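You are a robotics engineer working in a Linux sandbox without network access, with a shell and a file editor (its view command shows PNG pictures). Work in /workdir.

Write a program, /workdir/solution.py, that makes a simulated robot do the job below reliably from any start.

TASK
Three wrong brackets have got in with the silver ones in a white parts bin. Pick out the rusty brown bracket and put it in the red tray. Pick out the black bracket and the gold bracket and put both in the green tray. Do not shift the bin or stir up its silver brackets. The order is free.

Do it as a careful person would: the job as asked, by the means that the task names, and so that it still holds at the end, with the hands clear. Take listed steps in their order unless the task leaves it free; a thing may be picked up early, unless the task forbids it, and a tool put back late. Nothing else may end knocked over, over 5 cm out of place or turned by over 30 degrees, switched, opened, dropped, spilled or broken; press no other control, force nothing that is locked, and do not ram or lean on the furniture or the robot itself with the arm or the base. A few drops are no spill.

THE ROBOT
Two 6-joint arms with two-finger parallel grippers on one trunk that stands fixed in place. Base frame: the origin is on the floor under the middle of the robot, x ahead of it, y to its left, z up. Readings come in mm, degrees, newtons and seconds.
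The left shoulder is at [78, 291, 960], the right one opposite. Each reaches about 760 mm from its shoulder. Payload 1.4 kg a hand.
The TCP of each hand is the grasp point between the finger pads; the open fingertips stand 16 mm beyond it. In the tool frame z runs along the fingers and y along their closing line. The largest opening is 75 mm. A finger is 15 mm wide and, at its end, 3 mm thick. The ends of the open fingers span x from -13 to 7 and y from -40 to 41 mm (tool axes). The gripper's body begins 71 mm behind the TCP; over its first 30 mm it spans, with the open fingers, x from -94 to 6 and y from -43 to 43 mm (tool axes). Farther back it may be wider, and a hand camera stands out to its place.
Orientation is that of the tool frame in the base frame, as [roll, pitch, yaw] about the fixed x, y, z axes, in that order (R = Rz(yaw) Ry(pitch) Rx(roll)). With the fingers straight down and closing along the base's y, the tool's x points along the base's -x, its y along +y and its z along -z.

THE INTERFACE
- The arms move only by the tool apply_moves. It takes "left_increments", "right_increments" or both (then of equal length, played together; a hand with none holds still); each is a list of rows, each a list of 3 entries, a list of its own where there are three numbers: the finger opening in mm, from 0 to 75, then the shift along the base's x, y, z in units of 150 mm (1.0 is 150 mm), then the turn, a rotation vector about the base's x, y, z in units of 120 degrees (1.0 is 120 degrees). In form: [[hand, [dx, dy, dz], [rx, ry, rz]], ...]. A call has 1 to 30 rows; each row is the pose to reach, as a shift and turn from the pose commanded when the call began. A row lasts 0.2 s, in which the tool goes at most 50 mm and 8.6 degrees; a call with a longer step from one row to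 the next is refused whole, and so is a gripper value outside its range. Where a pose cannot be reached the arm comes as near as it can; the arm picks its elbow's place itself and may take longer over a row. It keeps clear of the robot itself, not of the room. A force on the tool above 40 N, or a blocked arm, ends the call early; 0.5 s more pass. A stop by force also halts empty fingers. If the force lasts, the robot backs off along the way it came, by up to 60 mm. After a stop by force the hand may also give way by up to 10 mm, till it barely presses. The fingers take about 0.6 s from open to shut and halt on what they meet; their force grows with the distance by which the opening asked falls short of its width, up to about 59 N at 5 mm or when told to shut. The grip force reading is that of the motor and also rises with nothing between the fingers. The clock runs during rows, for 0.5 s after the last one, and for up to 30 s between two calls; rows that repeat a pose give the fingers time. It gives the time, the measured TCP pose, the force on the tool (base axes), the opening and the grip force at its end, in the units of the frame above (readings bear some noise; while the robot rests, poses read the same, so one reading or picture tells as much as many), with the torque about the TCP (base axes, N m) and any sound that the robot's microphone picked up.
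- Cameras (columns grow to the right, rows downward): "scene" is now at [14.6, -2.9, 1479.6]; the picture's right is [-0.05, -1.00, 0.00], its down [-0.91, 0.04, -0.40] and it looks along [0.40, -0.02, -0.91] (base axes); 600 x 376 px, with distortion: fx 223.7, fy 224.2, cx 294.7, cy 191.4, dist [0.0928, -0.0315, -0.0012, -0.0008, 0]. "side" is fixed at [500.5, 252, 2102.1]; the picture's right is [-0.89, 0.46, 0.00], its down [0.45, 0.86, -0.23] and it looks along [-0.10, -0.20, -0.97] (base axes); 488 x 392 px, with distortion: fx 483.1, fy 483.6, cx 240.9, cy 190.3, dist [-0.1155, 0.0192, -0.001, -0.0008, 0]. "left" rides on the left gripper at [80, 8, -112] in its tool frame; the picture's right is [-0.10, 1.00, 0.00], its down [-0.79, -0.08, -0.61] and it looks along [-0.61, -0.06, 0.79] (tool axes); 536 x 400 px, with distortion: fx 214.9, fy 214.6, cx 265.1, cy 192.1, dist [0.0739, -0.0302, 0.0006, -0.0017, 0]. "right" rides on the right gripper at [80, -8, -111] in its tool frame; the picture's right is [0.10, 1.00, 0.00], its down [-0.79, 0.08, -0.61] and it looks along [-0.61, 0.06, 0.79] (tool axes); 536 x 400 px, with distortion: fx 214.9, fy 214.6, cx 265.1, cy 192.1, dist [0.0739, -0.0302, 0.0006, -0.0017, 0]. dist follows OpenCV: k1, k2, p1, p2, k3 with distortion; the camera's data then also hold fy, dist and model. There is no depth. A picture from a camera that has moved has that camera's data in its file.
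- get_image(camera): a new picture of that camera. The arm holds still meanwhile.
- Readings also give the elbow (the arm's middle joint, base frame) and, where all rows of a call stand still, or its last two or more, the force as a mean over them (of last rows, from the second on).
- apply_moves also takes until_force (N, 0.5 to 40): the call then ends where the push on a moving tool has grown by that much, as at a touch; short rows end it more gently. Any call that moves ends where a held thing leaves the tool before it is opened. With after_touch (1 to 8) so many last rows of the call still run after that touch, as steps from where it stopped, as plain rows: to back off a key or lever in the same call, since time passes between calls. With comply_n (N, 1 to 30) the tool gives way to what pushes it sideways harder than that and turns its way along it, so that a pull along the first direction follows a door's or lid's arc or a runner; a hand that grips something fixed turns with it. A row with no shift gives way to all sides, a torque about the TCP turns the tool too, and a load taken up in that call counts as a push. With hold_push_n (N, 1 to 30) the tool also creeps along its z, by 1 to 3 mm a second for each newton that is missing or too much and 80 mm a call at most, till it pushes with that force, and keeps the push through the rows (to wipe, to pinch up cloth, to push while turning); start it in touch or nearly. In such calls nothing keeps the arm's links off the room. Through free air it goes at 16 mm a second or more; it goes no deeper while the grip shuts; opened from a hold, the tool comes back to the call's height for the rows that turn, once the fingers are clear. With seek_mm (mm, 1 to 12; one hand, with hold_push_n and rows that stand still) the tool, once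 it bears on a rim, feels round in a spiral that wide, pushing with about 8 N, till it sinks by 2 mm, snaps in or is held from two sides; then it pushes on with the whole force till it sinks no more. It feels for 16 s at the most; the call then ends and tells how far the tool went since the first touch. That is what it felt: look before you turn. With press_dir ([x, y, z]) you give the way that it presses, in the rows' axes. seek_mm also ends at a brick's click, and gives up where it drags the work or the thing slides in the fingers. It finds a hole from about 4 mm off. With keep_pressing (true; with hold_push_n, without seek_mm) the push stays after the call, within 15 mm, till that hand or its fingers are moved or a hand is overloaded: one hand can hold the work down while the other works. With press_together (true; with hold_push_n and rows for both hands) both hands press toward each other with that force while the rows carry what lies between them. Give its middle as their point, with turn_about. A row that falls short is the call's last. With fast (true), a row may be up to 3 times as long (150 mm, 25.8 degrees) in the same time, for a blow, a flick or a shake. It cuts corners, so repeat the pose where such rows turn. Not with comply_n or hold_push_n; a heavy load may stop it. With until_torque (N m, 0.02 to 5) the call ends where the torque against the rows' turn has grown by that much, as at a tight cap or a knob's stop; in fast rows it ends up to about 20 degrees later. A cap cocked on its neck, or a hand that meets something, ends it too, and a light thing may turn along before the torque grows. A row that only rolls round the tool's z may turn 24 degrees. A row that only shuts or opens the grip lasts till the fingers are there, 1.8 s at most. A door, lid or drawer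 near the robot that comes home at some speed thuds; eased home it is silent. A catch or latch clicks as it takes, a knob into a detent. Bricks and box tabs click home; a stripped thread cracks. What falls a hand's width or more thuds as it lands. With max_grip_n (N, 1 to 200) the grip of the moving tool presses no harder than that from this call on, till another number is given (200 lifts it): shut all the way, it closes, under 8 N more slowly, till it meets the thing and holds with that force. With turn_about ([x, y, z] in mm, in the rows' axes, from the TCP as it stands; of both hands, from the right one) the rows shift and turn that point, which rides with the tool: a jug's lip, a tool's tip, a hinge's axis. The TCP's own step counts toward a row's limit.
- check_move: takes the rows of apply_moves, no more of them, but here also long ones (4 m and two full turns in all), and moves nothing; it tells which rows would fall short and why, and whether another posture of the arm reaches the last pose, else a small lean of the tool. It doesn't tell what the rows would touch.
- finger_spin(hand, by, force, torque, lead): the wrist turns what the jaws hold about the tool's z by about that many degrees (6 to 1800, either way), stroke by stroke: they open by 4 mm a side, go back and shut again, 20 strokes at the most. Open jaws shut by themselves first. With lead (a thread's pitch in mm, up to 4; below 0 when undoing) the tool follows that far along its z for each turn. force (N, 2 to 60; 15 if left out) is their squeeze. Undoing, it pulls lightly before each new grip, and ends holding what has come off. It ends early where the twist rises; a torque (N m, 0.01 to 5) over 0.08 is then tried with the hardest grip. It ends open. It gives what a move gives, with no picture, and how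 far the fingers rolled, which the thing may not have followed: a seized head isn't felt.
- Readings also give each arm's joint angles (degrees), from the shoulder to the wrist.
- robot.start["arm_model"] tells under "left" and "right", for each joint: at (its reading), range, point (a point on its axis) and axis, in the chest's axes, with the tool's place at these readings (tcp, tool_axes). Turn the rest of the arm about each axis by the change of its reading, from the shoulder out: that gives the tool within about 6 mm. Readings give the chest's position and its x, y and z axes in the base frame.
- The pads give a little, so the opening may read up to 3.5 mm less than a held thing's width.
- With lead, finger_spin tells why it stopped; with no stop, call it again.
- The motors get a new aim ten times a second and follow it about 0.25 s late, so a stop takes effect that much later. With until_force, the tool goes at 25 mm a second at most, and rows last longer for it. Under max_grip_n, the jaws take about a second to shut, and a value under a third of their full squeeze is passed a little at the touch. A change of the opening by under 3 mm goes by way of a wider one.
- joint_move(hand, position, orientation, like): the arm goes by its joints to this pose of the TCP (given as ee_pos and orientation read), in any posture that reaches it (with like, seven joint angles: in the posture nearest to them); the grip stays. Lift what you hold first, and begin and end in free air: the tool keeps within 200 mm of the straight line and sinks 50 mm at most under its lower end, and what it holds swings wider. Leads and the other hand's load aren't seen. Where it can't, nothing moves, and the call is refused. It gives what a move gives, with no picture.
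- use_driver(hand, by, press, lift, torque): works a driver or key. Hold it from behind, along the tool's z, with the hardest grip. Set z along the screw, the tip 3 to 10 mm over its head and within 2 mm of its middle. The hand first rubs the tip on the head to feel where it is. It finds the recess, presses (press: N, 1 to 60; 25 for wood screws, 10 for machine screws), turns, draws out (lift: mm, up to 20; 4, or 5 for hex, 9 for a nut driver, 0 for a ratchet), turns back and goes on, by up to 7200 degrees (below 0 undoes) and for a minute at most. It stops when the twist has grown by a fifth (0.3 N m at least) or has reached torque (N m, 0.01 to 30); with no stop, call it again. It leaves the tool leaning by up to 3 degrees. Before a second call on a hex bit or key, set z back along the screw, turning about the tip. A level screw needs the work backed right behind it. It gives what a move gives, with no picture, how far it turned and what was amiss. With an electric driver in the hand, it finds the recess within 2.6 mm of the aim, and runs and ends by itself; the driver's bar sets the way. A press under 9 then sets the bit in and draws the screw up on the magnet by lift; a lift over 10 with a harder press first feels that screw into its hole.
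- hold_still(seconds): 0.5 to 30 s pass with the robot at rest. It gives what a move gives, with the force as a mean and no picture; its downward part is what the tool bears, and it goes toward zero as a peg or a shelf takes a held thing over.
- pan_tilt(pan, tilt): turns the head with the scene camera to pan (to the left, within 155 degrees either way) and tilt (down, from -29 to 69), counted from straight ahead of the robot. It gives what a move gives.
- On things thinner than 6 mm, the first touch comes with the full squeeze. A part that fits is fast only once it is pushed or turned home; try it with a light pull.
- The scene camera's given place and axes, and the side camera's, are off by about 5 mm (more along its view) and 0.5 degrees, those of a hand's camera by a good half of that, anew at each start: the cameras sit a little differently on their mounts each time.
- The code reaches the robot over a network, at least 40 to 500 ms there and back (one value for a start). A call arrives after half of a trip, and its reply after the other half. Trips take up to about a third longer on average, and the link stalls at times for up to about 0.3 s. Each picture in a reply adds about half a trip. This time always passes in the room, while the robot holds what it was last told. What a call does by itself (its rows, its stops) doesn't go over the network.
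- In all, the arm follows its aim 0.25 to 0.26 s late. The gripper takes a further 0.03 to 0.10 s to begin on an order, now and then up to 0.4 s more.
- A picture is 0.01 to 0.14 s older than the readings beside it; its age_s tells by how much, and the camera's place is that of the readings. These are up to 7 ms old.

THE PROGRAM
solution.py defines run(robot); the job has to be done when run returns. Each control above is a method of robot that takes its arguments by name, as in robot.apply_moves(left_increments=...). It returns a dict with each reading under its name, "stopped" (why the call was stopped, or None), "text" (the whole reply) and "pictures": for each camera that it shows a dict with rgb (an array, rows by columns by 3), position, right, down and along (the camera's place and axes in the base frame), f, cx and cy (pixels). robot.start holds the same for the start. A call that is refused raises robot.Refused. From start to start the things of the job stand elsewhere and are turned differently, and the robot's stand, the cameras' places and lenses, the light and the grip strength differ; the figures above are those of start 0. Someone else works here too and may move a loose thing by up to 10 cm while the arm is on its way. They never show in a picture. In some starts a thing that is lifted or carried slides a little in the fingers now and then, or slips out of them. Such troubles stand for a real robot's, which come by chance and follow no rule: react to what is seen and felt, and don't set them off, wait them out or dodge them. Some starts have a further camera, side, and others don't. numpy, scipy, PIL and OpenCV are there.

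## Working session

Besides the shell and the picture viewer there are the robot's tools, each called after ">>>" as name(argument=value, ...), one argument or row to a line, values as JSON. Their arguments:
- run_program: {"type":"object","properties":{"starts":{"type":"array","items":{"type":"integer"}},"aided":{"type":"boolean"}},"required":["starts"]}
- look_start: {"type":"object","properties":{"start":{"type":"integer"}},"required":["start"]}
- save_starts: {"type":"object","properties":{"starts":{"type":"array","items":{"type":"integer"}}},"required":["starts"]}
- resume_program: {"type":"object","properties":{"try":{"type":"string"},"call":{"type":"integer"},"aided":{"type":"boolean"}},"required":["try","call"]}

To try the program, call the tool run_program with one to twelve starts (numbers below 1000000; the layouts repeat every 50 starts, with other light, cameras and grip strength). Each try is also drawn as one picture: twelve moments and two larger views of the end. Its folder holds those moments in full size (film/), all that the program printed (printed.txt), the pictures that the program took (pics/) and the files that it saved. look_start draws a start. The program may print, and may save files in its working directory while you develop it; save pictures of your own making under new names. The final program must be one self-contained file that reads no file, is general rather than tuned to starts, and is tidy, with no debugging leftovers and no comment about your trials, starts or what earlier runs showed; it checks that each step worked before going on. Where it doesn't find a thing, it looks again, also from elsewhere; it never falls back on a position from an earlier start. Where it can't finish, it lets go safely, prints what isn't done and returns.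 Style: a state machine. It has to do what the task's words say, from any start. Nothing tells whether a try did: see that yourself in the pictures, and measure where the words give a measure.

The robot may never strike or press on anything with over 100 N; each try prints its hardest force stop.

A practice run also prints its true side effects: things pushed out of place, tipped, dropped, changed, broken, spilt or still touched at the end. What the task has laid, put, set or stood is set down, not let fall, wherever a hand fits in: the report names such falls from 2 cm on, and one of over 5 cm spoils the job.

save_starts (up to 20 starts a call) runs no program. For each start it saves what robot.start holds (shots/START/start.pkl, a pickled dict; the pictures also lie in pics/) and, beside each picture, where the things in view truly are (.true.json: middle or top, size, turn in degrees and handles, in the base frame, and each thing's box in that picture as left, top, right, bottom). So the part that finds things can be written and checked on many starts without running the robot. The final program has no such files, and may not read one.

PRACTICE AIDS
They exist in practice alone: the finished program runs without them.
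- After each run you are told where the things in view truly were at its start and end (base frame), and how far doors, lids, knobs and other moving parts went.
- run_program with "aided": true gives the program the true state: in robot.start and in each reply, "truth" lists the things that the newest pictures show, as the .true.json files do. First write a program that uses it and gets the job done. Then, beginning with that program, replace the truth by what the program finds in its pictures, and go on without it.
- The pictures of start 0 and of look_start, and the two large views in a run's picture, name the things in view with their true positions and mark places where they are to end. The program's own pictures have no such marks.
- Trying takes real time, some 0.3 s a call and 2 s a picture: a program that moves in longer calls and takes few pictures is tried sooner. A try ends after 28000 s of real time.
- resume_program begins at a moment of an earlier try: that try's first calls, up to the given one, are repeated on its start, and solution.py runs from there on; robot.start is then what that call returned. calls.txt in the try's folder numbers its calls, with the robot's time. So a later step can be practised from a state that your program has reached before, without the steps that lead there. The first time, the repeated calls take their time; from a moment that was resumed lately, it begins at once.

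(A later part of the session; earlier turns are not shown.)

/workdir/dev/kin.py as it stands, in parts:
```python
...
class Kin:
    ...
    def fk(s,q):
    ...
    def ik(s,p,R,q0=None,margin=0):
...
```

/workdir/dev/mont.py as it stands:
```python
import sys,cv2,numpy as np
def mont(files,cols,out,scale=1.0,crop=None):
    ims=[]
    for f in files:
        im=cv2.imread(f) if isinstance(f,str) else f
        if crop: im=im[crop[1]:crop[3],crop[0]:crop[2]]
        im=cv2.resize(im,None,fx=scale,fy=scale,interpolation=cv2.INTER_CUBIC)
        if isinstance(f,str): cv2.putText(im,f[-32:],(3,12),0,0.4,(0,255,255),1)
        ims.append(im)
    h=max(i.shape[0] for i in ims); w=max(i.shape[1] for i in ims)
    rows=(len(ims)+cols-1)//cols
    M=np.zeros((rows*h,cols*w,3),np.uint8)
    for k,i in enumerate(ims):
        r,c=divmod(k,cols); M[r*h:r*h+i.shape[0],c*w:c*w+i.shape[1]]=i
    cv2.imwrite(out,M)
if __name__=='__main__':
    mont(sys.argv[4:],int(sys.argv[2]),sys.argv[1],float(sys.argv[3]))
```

```bash
cd /workdir; cat > dev/an1.py <<'E'
import sys; sys.path.insert(0,'/workdir/dev')
from kin import *
np.set_printoptions(precision=2,suppress=True,linewidth=200,floatmode='fixed')
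L=pickle.load(open(sys.argv[1],'rb'))
K={h:Kin(L[0]['r'],h) for h in ('left','right')}
for e in L[1:]:
    if 'h' not in e: continue
    h=e['h']; r=e['r']; k=K[h]
    q=np.array(r[h+'_joint angles'])[k.idx]
    qm,_=k.ik(np.array(r[h+'_ee_pos']),Rot.from_euler('xyz',r[h+'_orientation'],degrees=True).as_matrix(),q)
    qc,_=k.ik(e['cmd'][h][0],e['cmd'][h][1].as_matrix(),q)
    p,R,J=k.fk(q); tau=J.T@np.r_[np.array(r[h+'_contact_force'])/1000,r[h+'_torque']]
    print(e['tag'],e['cmd'][h][0].astype(int),'dp',np.array(r[h+'_ee_pos'])-e['cmd'][h][0],'q',q[:4],'lag',qc-(qm+q)/2,'tau',tau[:4])
E
python3 dev/an1.py runs/005_start0/log.pkl
```

```text
go [ 280 -330 1020] dp [-0.30 -1.30  0.20] q [-6.50 -1.10 96.40 84.40] lag [ 0.04  0.24 -0.12  0.14 -0.39 -0.06] tau [0.07 0.07 0.41 0.24]
go [330 120 980] dp [ 0.60  0.20 -1.70] q [35.00  4.60 99.60 59.70] lag [ 0.27 -0.63  0.41 -0.28  0.42  0.42] tau [-0.11 -0.17 -1.42 -1.16]
go [426  20 900] dp [-0.80  0.80  4.20] q [38.50 35.70 74.40 53.40] lag [ 0.12  1.00 -0.72  0.34  0.31  0.12] tau [-0.46  0.51  1.86  1.57]
ax0 [429  20 900] dp [-1.00  0.30  2.70] q [38.40 36.50 73.50 53.70] lag [ 0.01  0.77 -0.71  0.35  0.25 -0.05] tau [-0.06  0.55  1.64  1.34]
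ax0 [432  20 900] dp [-1.70 -0.50  2.90] q [38.20 37.10 72.40 54.10] lag [-0.07  0.76 -0.62  0.26  0.18 -0.28] tau [0.20 0.18 1.33 1.25]
ax0 [435  20 900] dp [-2.10 -1.20  3.00] q [38.10 37.70 71.40 54.40] lag [-0.20  0.79 -0.65  0.32  0.10 -0.40] tau [0.34 1.05 1.97 1.41]
ax0 [438  20 900] dp [-1.90 -1.10  2.90] q [37.90 38.20 70.60 54.70] lag [-0.21  0.82 -0.73  0.34  0.06 -0.45] tau [0.35 0.93 1.97 1.48]
ax0 [441  20 900] dp [-1.20 -1.40  2.90] q [37.60 39.00 69.30 55.10] lag [-0.18  0.64 -0.45  0.27 -0.04 -0.47] tau [0.02 0.69 1.83 1.48]
ax0 [444  20 900] dp [-1.80 -1.00  3.10] q [37.40 39.40 68.60 55.40] lag [-0.20  0.85 -0.77  0.36 -0.07 -0.48] tau [-0.31  1.19  2.62  2.04]
ax0 [441  20 900] dp [ 0.80 -1.70  3.60] q [37.50 39.40 68.50 55.40] lag [-0.07  0.23  0.38 -0.07 -0.01 -0.26] tau [ 0.40 -0.59 -1.51 -1.22]
ax0 [438  20 900] dp [-0.40  0.40 -1.40] q [37.60 39.40 69.50 55.40] lag [ 0.06 -0.37  0.36 -0.40  0.08 -0.09] tau [-0.14 -0.27 -0.73 -0.60]
ax0 [435  20 900] dp [-0.80  2.00 -6.50] q [37.80 39.30 70.80 54.90] lag [ 0.14 -0.85  0.04 -0.22  0.14  0.12] tau [ 0.29 -0.39 -1.38 -1.16]
ax0 [432  20 900] dp [ 0.10  1.00 -5.30] q [38.00 38.80 71.30 54.80] lag [ 0.15 -0.97  0.53 -0.44  0.18  0.14] tau [ 0.32 -0.89 -2.13 -1.66]
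ax0 [429  20 900] dp [ 0.20  1.50 -5.80] q [38.20 38.40 72.20 54.60] lag [ 0.19 -1.11  0.58 -0.54  0.16  0.22] tau [ 0.07 -1.09 -2.21 -1.64]
ax0 [426  20 900] dp [-0.10  0.90 -5.70] q [38.50 37.70 73.20 54.20] lag [ 0.14 -1.02  0.51 -0.45  0.24  0.21] tau [ 0.00 -0.38 -1.73 -1.53]
ax0 [423  20 900] dp [-0.20  1.10 -4.80] q [38.70 37.10 74.10 54.00] lag [ 0.18 -0.93  0.49 -0.51  0.32  0.26] tau [-0.04 -0.82 -3.06 -2.60]
ax0 [420  20 900] dp [-0.40  1.30 -5.70] q [38.90 36.50 75.10 53.50] lag [ 0.20 -0.96  0.42 -0.41  0.35  0.27] tau [ 0.11 -0.66 -1.80 -1.39]
ax0 [417  20 900] dp [-0.50  0.80 -5.70] q [39.20 36.00 76.00 53.20] lag [ 0.15 -1.01  0.46 -0.42  0.33  0.21] tau [-0.28  0.08 -0.42 -0.48]
ax0 [414  20 900] dp [ 0.00  0.60 -4.50] q [39.40 35.40 76.60 53.10] lag [ 0.18 -0.95  0.66 -0.54  0.32  0.21] tau [ 0.09 -0.56 -1.50 -1.15]
ax0 [411  20 900] dp [-0.60  1.20 -5.00] q [39.70 34.90 77.60 52.90] lag [ 0.16 -0.95  0.51 -0.58  0.34  0.17] tau [ 0.16 -0.52 -1.77 -1.44]
ax0 [408  20 900] dp [-0.60  1.00 -4.90] q [39.90 34.30 78.60 52.50] lag [ 0.18 -0.93  0.45 -0.52  0.32  0.14] tau [-0.05 -0.68 -1.80 -1.38]
ax0 [411  20 900] dp [-3.40  1.40 -5.20] q [39.90 34.30 78.60 52.50] lag [-0.04 -0.39 -0.43 -0.23  0.26 -0.04] tau [-0.59  1.06  1.22  0.61]
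ax0 [414  20 900] dp [-1.90 -0.60 -0.40] q [39.70 34.30 77.60 52.60] lag [-0.11  0.18 -0.36  0.05  0.21 -0.23] tau [0.02 0.46 1.30 1.00]
ax0 [417  20 900] dp [-1.70 -1.90  3.00] q [39.60 34.40 76.80 52.60] lag [-0.25  0.65 -0.43  0.27  0.13 -0.39] tau [-0.08  0.57  1.73  1.37]
ax0 [420  20 900] dp [-1.80 -1.00  2.40] q [39.30 35.00 76.00 52.90] lag [-0.18  0.62 -0.53  0.25  0.09 -0.44] tau [-0.25  0.98  2.16  1.58]
ax0 [423  20 900] dp [-1.00 -1.00  2.90] q [39.00 35.50 75.00 53.30] lag [-0.15  0.59 -0.33  0.11 -0.01 -0.40] tau [-0.15  1.00  2.28  1.69]
ax0 [426  20 900] dp [-0.80 -0.80  2.50] q [38.70 36.10 74.20 53.40] lag [-0.11  0.60 -0.49  0.33 -0.08 -0.40] tau [0.75 0.47 1.55 1.30]
ax1 [426  23 900] dp [ 0.40 -2.10  3.00] q [38.50 36.00 74.20 53.40] lag [-0.19  0.17  0.35 -0.10 -0.16 -0.44] tau [ 0.28 -0.90 -1.26 -0.78]
ax1 [426  26 900] dp [-0.20 -1.20 -0.70] q [38.20 36.00 74.90 53.30] lag [-0.18 -0.26  0.32 -0.23 -0.21 -0.39] tau [ 0.27 -0.70 -1.12 -0.71]
ax1 [426  29 900] dp [-0.90 -0.50 -4.10] q [37.90 36.00 75.70 53.00] lag [-0.18 -0.71  0.29 -0.31 -0.28 -0.40] tau [ 0.69 -0.43 -1.35 -1.09]
ax1 [426  32 900] dp [-1.00 -0.30 -5.30] q [37.60 35.70 76.50 52.60] lag [-0.20 -0.89  0.29 -0.32 -0.33 -0.49] tau [ 0.31 -0.81 -2.44 -1.94]
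ax1 [426  35 900] dp [-0.50  0.30 -5.50] q [37.20 35.30 77.20 52.30] lag [-0.12 -0.95  0.34 -0.35 -0.41 -0.41] tau [ 0.44 -0.50 -1.63 -1.31]
ax1 [426  38 900] dp [-0.60  0.10 -5.40] q [36.90 34.90 77.80 52.00] lag [-0.14 -0.97  0.40 -0.37 -0.40 -0.38] tau [ 0.43 -0.34 -1.95 -1.68]
ax1 [426  35 900] dp [-1.30  2.20 -5.50] q [37.10 34.90 77.80 52.10] lag [ 0.01 -0.56 -0.26 -0.14 -0.28 -0.09] tau [-0.42  0.95  1.10  0.54]
ax1 [426  32 900] dp [-0.10  2.30 -3.10] q [37.30 34.90 77.20 52.10] lag [ 0.10 -0.11 -0.44  0.21 -0.27  0.06] tau [-0.44  0.76  0.80  0.35]
ax1 [426  29 900] dp [-0.10  2.50 -0.30] q [37.50 35.00 76.60 52.40] lag [ 0.19  0.30 -0.59  0.26 -0.15  0.18] tau [-0.13  0.70  1.23  0.82]
ax1 [426  26 900] dp [0.20 2.00 2.30] q [37.80 35.00 75.90 52.70] lag [ 0.18  0.72 -0.66  0.33 -0.09  0.17] tau [-0.40  0.58  1.54  1.21]
ax1 [426  23 900] dp [-0.10  2.00  2.10] q [38.20 35.60 75.00 53.10] lag [ 0.15  0.60 -0.51  0.21 -0.04  0.16] tau [-0.37  0.33  0.89  0.70]
ax1 [426  20 900] dp [0.70 1.80 2.70] q [38.40 36.10 74.20 53.40] lag [ 0.23  0.62 -0.49  0.31  0.06  0.27] tau [-0.33  1.28  2.63  1.90]
ax1 [426  17 900] dp [0.10 0.90 2.60] q [38.80 36.70 73.30 53.90] lag [ 0.13  0.51 -0.37  0.19  0.13  0.20] tau [-0.61  0.58  1.81  1.52]
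ax1 [426  14 900] dp [0.00 0.40 2.30] q [39.10 37.20 72.40 54.30] lag [ 0.11  0.51 -0.37  0.24  0.21  0.19] tau [-0.03  0.67  1.55  1.17]
ax1 [426  11 900] dp [-0.10  1.00  2.20] q [39.30 37.50 71.90 54.50] lag [ 0.19  0.64 -0.58  0.33  0.28  0.21] tau [0.02 0.69 1.64 1.29]
ax1 [426   8 900] dp [0.00 0.80 2.80] q [39.60 38.10 70.70 55.10] lag [ 0.19  0.60 -0.35  0.20  0.35  0.16] tau [-0.57  1.85  2.84  1.85]
ax1 [426   5 900] dp [-0.40  0.80  2.70] q [39.90 38.60 70.00 55.50] lag [ 0.17  0.65 -0.52  0.24  0.33  0.14] tau [-1.19  1.39  3.13  2.44]
ax1 [426   2 900] dp [-0.50  0.70  3.40] q [40.20 39.10 69.10 56.00] lag [ 0.16  0.68 -0.46  0.14  0.38  0.17] tau [0.24 0.99 1.78 1.28]
ax1 [426   5 900] dp [ 0.10 -1.80  3.60] q [40.10 39.10 69.00 56.00] lag [-0.03  0.14  0.52 -0.31  0.30 -0.06] tau [ 0.09 -0.20 -0.18 -0.07]
ax1 [426   8 900] dp [-1.00 -1.80 -0.70] q [40.00 39.10 69.90 55.70] lag [-0.18 -0.37  0.46 -0.37  0.22 -0.32] tau [-0.50 -0.11 -0.43 -0.39]
ax1 [426  11 900] dp [-2.40 -1.70 -4.90] q [39.80 39.00 70.90 55.30] lag [-0.28 -0.78  0.28 -0.35  0.14 -0.43] tau [ 0.55 -0.88 -2.27 -1.81]
ax1 [426  14 900] dp [-1.20 -1.10 -5.30] q [39.40 38.70 71.50 55.00] lag [-0.16 -1.03  0.60 -0.52  0.10 -0.42] tau [ 0.50 -0.44 -1.87 -1.67]
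ax1 [426  17 900] dp [-1.80 -1.00 -5.50] q [39.10 38.20 72.40 54.60] lag [-0.19 -1.00  0.49 -0.51  0.01 -0.50] tau [ 0.25 -0.10 -0.35 -0.28]
ax1 [426  20 900] dp [-1.70 -1.60 -5.50] q [38.90 37.70 73.20 54.20] lag [-0.28 -1.01  0.51 -0.47 -0.08 -0.53] tau [ 0.43 -0.82 -2.17 -1.72]
ax2 [426  20 903] dp [-2.40 -0.40 -8.20] q [38.90 37.70 73.20 54.40] lag [-0.25 -1.07 -0.04 -0.09 -0.07 -0.48] tau [ 0.33  0.40 -0.09 -0.34]
ax2 [426  20 906] dp [-2.80 -0.20 -9.00] q [38.80 37.50 72.90 54.90] lag [-0.21 -0.95 -0.34  0.10 -0.08 -0.49] tau [0.38 1.41 1.80 0.99]
ax2 [426  20 909] dp [-2.50 -0.40 -8.40] q [38.90 37.30 72.40 55.50] lag [-0.25 -0.84 -0.39  0.16 -0.07 -0.47] tau [ 0.69  0.83 -0.38 -0.90]
ax2 [426  20 912] dp [-2.10 -0.70 -8.30] q [38.80 37.30 71.70 56.10] lag [-0.20 -0.92 -0.24  0.14 -0.06 -0.42] tau [0.01 0.98 0.65 0.07]
ax2 [426  20 915] dp [-2.10 -0.30 -8.90] q [38.80 37.30 71.20 56.70] lag [-0.20 -0.95 -0.36  0.20 -0.10 -0.42] tau [-0.35  1.10  0.28 -0.39]
ax2 [426  20 918] dp [-2.50 -0.20 -9.60] q [38.80 37.30 70.70 57.40] lag [-0.19 -0.96 -0.50  0.22 -0.07 -0.43] tau [-0.11  0.94  0.37 -0.22]
ax2 [426  20 915] dp [-2.10 -0.50 -6.60] q [38.80 37.30 70.70 57.20] lag [-0.19 -0.91  0.09 -0.25 -0.06 -0.41] tau [-0.02 -0.13 -1.20 -1.16]
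ax2 [426  20 912] dp [-0.60 -1.20 -3.90] q [38.80 37.30 70.80 56.70] lag [-0.17 -0.88  0.62 -0.43 -0.08 -0.40] tau [ 0.39 -1.11 -2.42 -1.82]
ax2 [426  20 909] dp [-1.00 -1.30 -3.30] q [38.80 37.30 71.30 56.20] lag [-0.19 -0.81  0.67 -0.56 -0.09 -0.42] tau [-0.05 -0.63 -1.68 -1.33]
ax2 [426  20 906] dp [-0.90 -1.30 -3.20] q [38.80 37.30 71.90 55.60] lag [-0.19 -0.79  0.69 -0.59 -0.08 -0.42] tau [-0.04 -0.96 -2.33 -1.82]
ax2 [426  20 903] dp [-0.90 -1.10 -3.20] q [38.80 37.30 72.60 54.90] lag [-0.18 -0.74  0.59 -0.55 -0.08 -0.46] tau [ 0.07 -0.72 -1.63 -1.24]
ax2 [426  20 900] dp [-1.30 -1.30 -2.20] q [38.80 37.40 73.10 54.30] lag [-0.22 -0.67  0.61 -0.60 -0.12 -0.49] tau [ 0.83 -0.40 -1.32 -1.11]
ax2 [426  20 897] dp [-1.30 -1.10 -2.20] q [38.80 37.40 73.70 53.70] lag [-0.19 -0.58  0.49 -0.54 -0.07 -0.46] tau [ 0.48 -0.84 -1.59 -1.12]
ax2 [426  20 894] dp [-1.10 -1.20 -1.80] q [38.80 37.40 74.30 52.90] lag [-0.19 -0.48  0.42 -0.40 -0.08 -0.49] tau [ 0.22 -0.50 -1.17 -0.86]
ax2 [426  20 891] dp [-0.60 -1.70 -0.70] q [38.80 37.40 74.70 52.30] lag [-0.19 -0.42  0.58 -0.46 -0.07 -0.47] tau [ 0.34 -0.67 -1.23 -0.85]
ax2 [426  20 888] dp [-1.10 -1.50  0.00] q [38.90 37.40 75.20 51.80] lag [-0.27 -0.32  0.60 -0.61 -0.12 -0.50] tau [ 0.09 -0.78 -1.31 -0.85]
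ax2 [426  20 885] dp [-1.10 -1.00 -0.40] q [38.80 37.40 76.00 51.00] lag [-0.18 -0.20  0.29 -0.38 -0.07 -0.41] tau [ 0.10 -0.99 -1.69 -1.10]
ax2 [426  20 882] dp [-0.50 -1.70  1.30] q [38.80 37.50 76.30 50.50] lag [-0.20 -0.15  0.50 -0.49 -0.09 -0.46] tau [ 0.00 -0.69 -1.04 -0.63]
ax2 [426  20 885] dp [-0.80 -1.50 -1.60] q [38.80 37.50 76.30 50.50] lag [-0.20 -0.23 -0.04  0.14 -0.09 -0.46] tau [0.34 0.52 0.53 0.22]
ax2 [426  20 888] dp [-1.90 -0.60 -3.80] q [38.80 37.40 76.10 51.10] lag [-0.21 -0.32 -0.28  0.10 -0.12 -0.46] tau [0.23 0.61 0.82 0.44]
ax2 [426  20 891] dp [-1.90 -0.40 -4.80] q [38.80 37.40 75.70 51.70] lag [-0.20 -0.45 -0.33  0.12 -0.12 -0.42] tau [-0.17  1.41  2.08  1.25]
ax2 [426  20 894] dp [-1.90 -0.10 -5.50] q [38.80 37.40 75.10 52.30] lag [-0.17 -0.52 -0.32  0.15 -0.08 -0.40] tau [-0.27  0.61  0.72  0.34]
ax2 [426  20 897] dp [-1.90  0.10 -6.10] q [38.80 37.40 74.60 52.90] lag [-0.18 -0.59 -0.37  0.18 -0.12 -0.41] tau [0.42 0.51 0.58 0.26]
ax2 [426  20 900] dp [-1.80 -0.30 -6.30] q [38.80 37.30 73.90 53.60] lag [-0.18 -0.66 -0.18  0.09 -0.08 -0.37] tau [0.03 1.19 1.64 0.96]
go [400  20 900] dp [-0.90 -0.80  3.40] q [38.60 39.20 68.20 64.00] lag [-0.31  0.79 -0.49  0.36 -0.36  0.31] tau [0.48 0.68 1.80 1.48]
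go [440  20 900] dp [-0.20  0.90 -5.30] q [39.70 32.80 82.90 41.40] lag [ 0.19 -0.96  0.59 -0.66  0.30 -0.23] tau [-0.10 -0.37 -0.98 -0.72]
go [470  20 920] dp [-3.30 -1.20  0.40] q [38.80 32.70 79.00 40.00] lag [-0.19  0.22 -0.12 -0.47  0.45 -0.29] tau [-0.50  0.04  0.25  0.22]
go [430  40 900] dp [-1.20 -0.20  2.90] q [35.30 36.70 72.90 54.80] lag [-0.17  1.04 -1.11  0.75 -0.17 -0.34] tau [0.43 0.28 1.47 1.33]
go [430   0 900] dp [0.30 0.50 2.90] q [40.60 45.40 57.80 69.50] lag [ 0.18  0.61 -0.41  0.29  0.32  0.34] tau [-0.23  0.95  2.12  1.83]
go [440  20 940] dp [ 0.40 -0.40  1.70] q [42.40 48.60 45.00 77.90] lag [ 0.12  0.27 -0.08  0.15  0.22 -0.33] tau [ 0.37 -1.36 -2.33 -2.05]
go [440  20 940] dp [-0.80 -0.60 -4.70] q [34.10 27.20 83.10 41.60] lag [-0.18 -0.73  0.34 -0.42 -0.28 -0.32] tau [-0.23 -0.37 -1.64 -1.33]
go [400 250 870] dp [ 0.20 -0.50  0.00] q [  8.00  20.20 105.30  44.60] lag [ 0.02 -0.05  0.06 -0.01  0.18 -0.13] tau [0.08 0.18 0.31 0.15]
go [400 250 900] dp [ 0.10  0.60 -2.30] q [ 11.50   8.80 114.30  38.20] lag [ 0.24 -0.62  0.29 -0.14  0.42  0.65] tau [-0.09 -0.23 -0.96 -0.65]
go [380 120 900] dp [-0.20  1.70  2.40] q [28.10 22.10 94.90 53.60] lag [ 0.18  0.89 -0.71  0.40 -0.18 -0.37] tau [0.19 0.61 1.51 1.00]
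go [380 120 900] dp [-0.10  1.90  2.40] q [28.10 22.10 94.90 53.60] lag [ 0.20  0.89 -0.71  0.40 -0.17 -0.30] tau [0.04 0.65 1.58 1.01]
go [380 120 900] dp [-0.10  1.40  2.00] q [28.10 22.20 94.80 53.60] lag [ 0.16  0.80 -0.64  0.43 -0.17 -0.29] tau [-0.26  0.44  1.54  1.12]
go [380 120 900] dp [0.10 1.60 2.00] q [28.10 22.20 94.80 53.60] lag [ 0.18  0.79 -0.63  0.43 -0.16 -0.17] tau [-0.03  0.17  1.24  1.04]
```

```bash
cd /workdir; ls runs/005_start0/pics/*_left.png | tail -13 | tr '\n' ' '; F=$(ls runs/005_start0/pics/*_left.png | tail -13 | head -9); python3 dev/mont.py view/b.png 3 1.2 $F;  python3 -c "
import sys,glob; sys.path.insert(0,'dev')
from mont import mont
import cv2,numpy as np
F=sorted(glob.glob('runs/005_start0/pics/*_left.png'))[-4:]
mont([(255*(cv2.imread(f)/255.)**0.6).astype(np.uint8) for f in F],2,'view/a.png',2.7,(100,130,460,360))"
```

```text
runs/005_start0/pics/118_left.png runs/005_start0/pics/120_left.png runs/005_start0/pics/122_left.png runs/005_start0/pics/125_left.png runs/005_start0/pics/127_left.png runs/005_start0/pics/130_left.png runs/005_start0/pics/132_left.png runs/005_start0/pics/134_left.png runs/005_start0/pics/137_left.png runs/005_start0/pics/139_left.png runs/005_start0/pics/141_left.png runs/005_start0/pics/144_left.png runs/005_start0/pics/146_left.png 
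```

View /workdir/view/a.png

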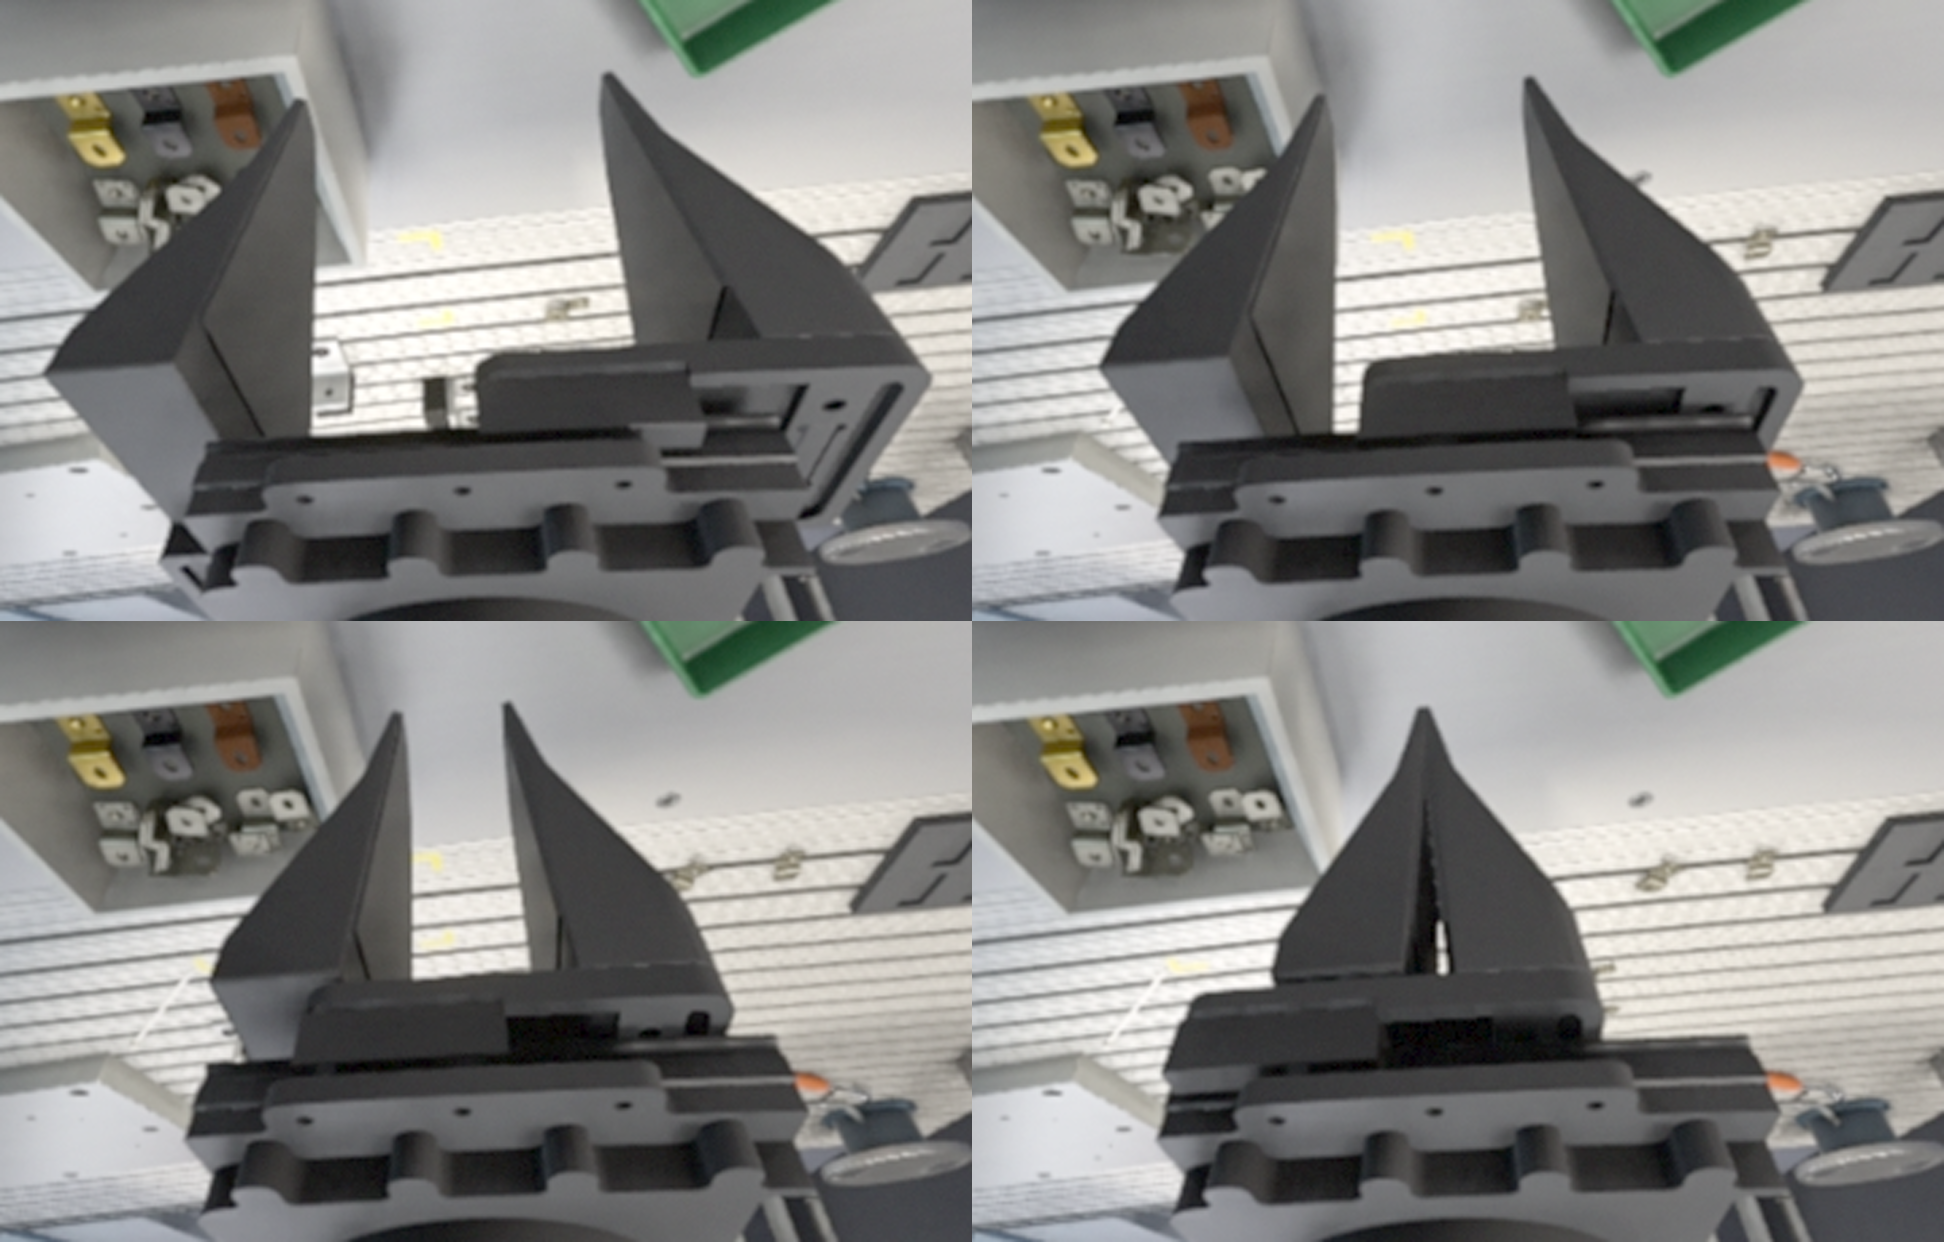

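View /workdir/view/b.png

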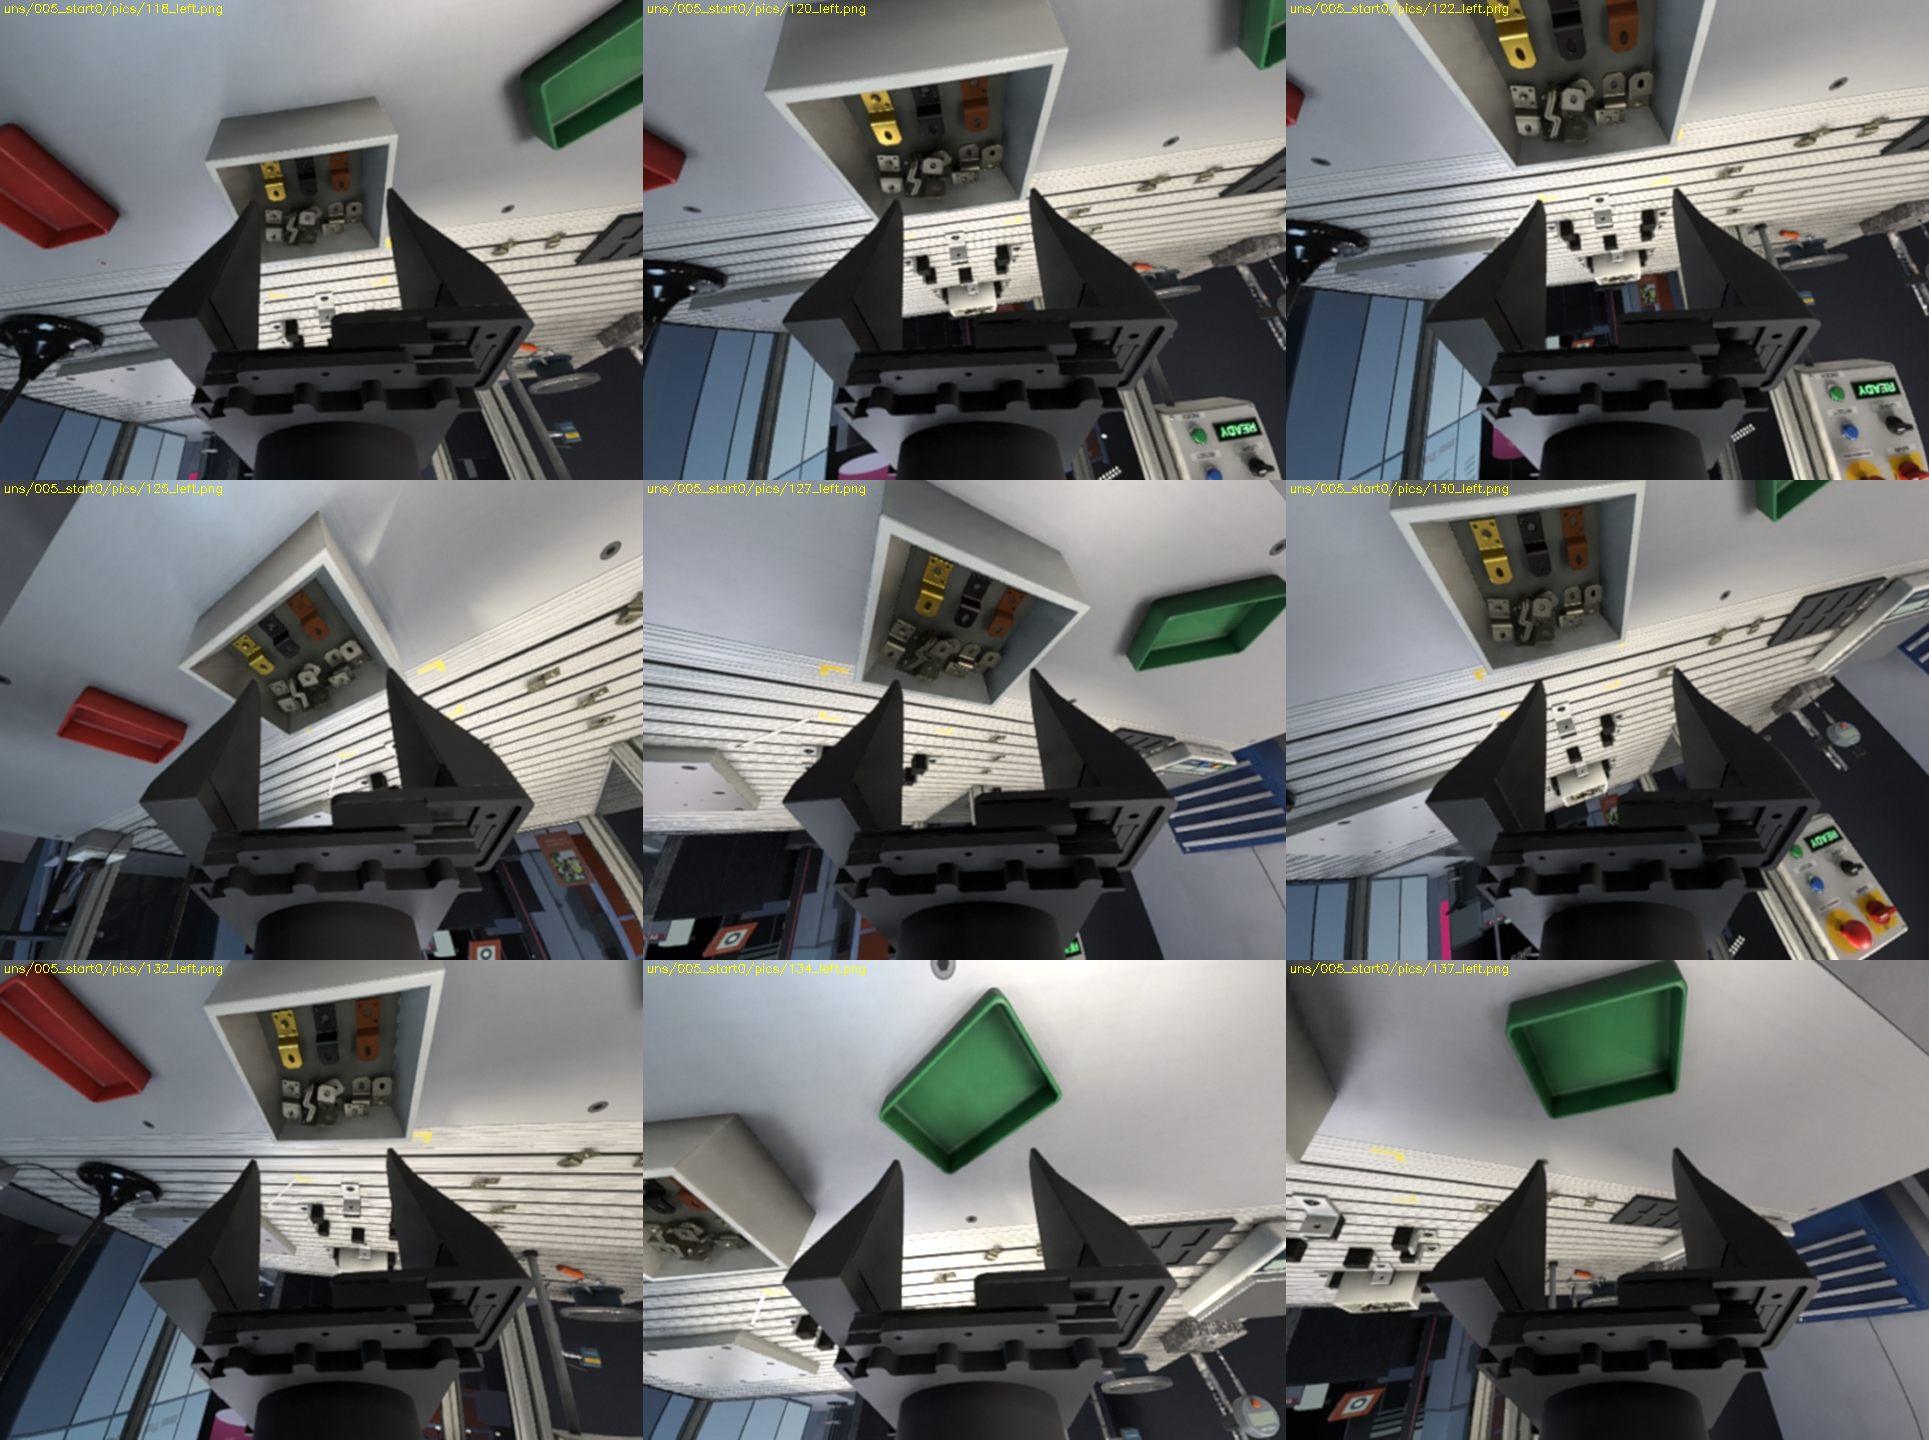

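```bash
cd /workdir; cat > dev/v0.py <<'E'
import numpy as np, cv2, pickle
from scipy.spatial.transform import Rotation as Rot
from scipy.optimize import least_squares
def pose(R=np.eye(3),p=(0,0,0)):
    T=np.eye(4); T[:3,:3]=R; T[:3,3]=p; return T
def inv(T): return pose(T[:3,:3].T,-T[:3,:3].T@T[:3,3])
def ap(T,P): return np.asarray(P)@T[:3,:3].T+T[:3,3]
def tw(v): return pose(Rot.from_rotvec(v[3:6],degrees=True).as_matrix(),v[:3])
def untw(T): return np.r_[T[:3,3],Rot.from_matrix(T[:3,:3]).as_rotvec(degrees=True)]
def rd(r,h): return pose(Rot.from_euler('xyz',r[h+'_orientation'],degrees=True).as_matrix(),r[h+'_ee_pos'])
class View:
    def __init__(s,p):
        s.rgb=np.asarray(p['rgb']); s.f=np.array([p['f'],p.get('fy',p['f'])]); s.c=np.array([p['cx'],p['cy']]); s.d=np.array(p['dist'],float)
        s.T=pose(Rot.from_matrix(np.array([p['right'],p['down'],p['along']]).T).as_matrix(),p['position'])
        s.g=s.rgb.astype(np.float32).mean(2)
    def px(s,P):
        x=P[...,0]/P[...,2]; y=P[...,1]/P[...,2]; r=x*x+y*y; k1,k2,p1,p2,k3=s.d
        m=1+r*(k1+r*(k2+r*k3))
        return np.stack([x*m+2*p1*x*y+p2*(r+2*x*x),y*m+p1*(r+2*y*y)+2*p2*x*y],-1)*s.f+s.c
    def ray(s,uv):
        K=np.array([[s.f[0],0,s.c[0]],[0,s.f[1],s.c[1]],[0,0,1]])
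        xy=cv2.undistortPointsIter(np.array(uv,float).reshape(-1,1,2),K,s.d,None,None,(3,30,1e-8)).reshape(-1,2)
        return np.c_[xy,np.ones(len(xy))]
def samp(img,uv): return cv2.remap(img,uv[...,0].astype(np.float32),uv[...,1].astype(np.float32),cv2.INTER_CUBIC,borderMode=cv2.BORDER_REPLICATE)
def find_edges(g,uv,n,pol,reach,sig=None):
    t=np.arange(-reach-1,reach+1.01,0.5); tg=np.c_[-n[:,1],n[:,0]]
    pr=sum(samp(g,uv[:,None]+t[None,:,None]*n[:,None]+k*tg[:,None]) for k in (-1,0,1))/3
    d=pr[:,2:]-pr[:,:-2]; t=t[1:-1]
    d=np.where(pol[:,None]==0,np.abs(d),d*pol[:,None])
    pk=(d[:,1:-1]>=d[:,:-2])&(d[:,1:-1]>d[:,2:])
    sc=np.where(pk,d[:,1:-1],0)*np.exp(-0.5*(t[1:-1]/(sig or reach))**2)
    k=sc.argmax(1)+1; i=np.arange(len(k)); a,b,c=d[i,k-1],d[i,k],d[i,k+1]
    off=t[k]+0.25*(a-c)/np.minimum(a-2*b+c,-1e-6)
    return off,np.where(sc.max(1)>0,b,0)
E
cat > dev/an2.py <<'E'
import sys; sys.path.insert(0,'/workdir/dev')
from v0 import *
from mont import mont
np.set_printoptions(precision=2,suppress=True,linewidth=200,floatmode='fixed')
L=pickle.load(open('runs/005_start0/log.pkl','rb'))
E=[e for e in L if 'pic' in e]
B=pose(p=[450,20,846])
def rect(a,b,z): return np.array([[-a,-b,z],[a,-b,z],[a,b,z],[-a,b,z],[-a,-b,z]])
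ims=[]
for e in (E[0],E[-13],E[-12],E[-10],E[-9],E[-8]):
    v=View(e['pic']); T=inv(v.T)@B
    im=cv2.resize(v.rgb[...,::-1],None,fx=3,fy=3,interpolation=cv2.INTER_CUBIC)
    for r in (rect(60,63.5,0),rect(60,63.5,-66),rect(53,56.5,0),rect(53,56.5,-26)):
        P=np.concatenate([np.linspace(r[i],r[i+1],20) for i in range(4)])
        cv2.polylines(im,[((v.px(ap(T,P))+.5)*3-.5).round().astype(np.int32)],True,(0,0,255),1)
    ims.append(im[0:720,420:1120])
mont(ims,3,'view/a.png',0.9)
E
python3 dev/an2.py
```

```text
(no output)
```

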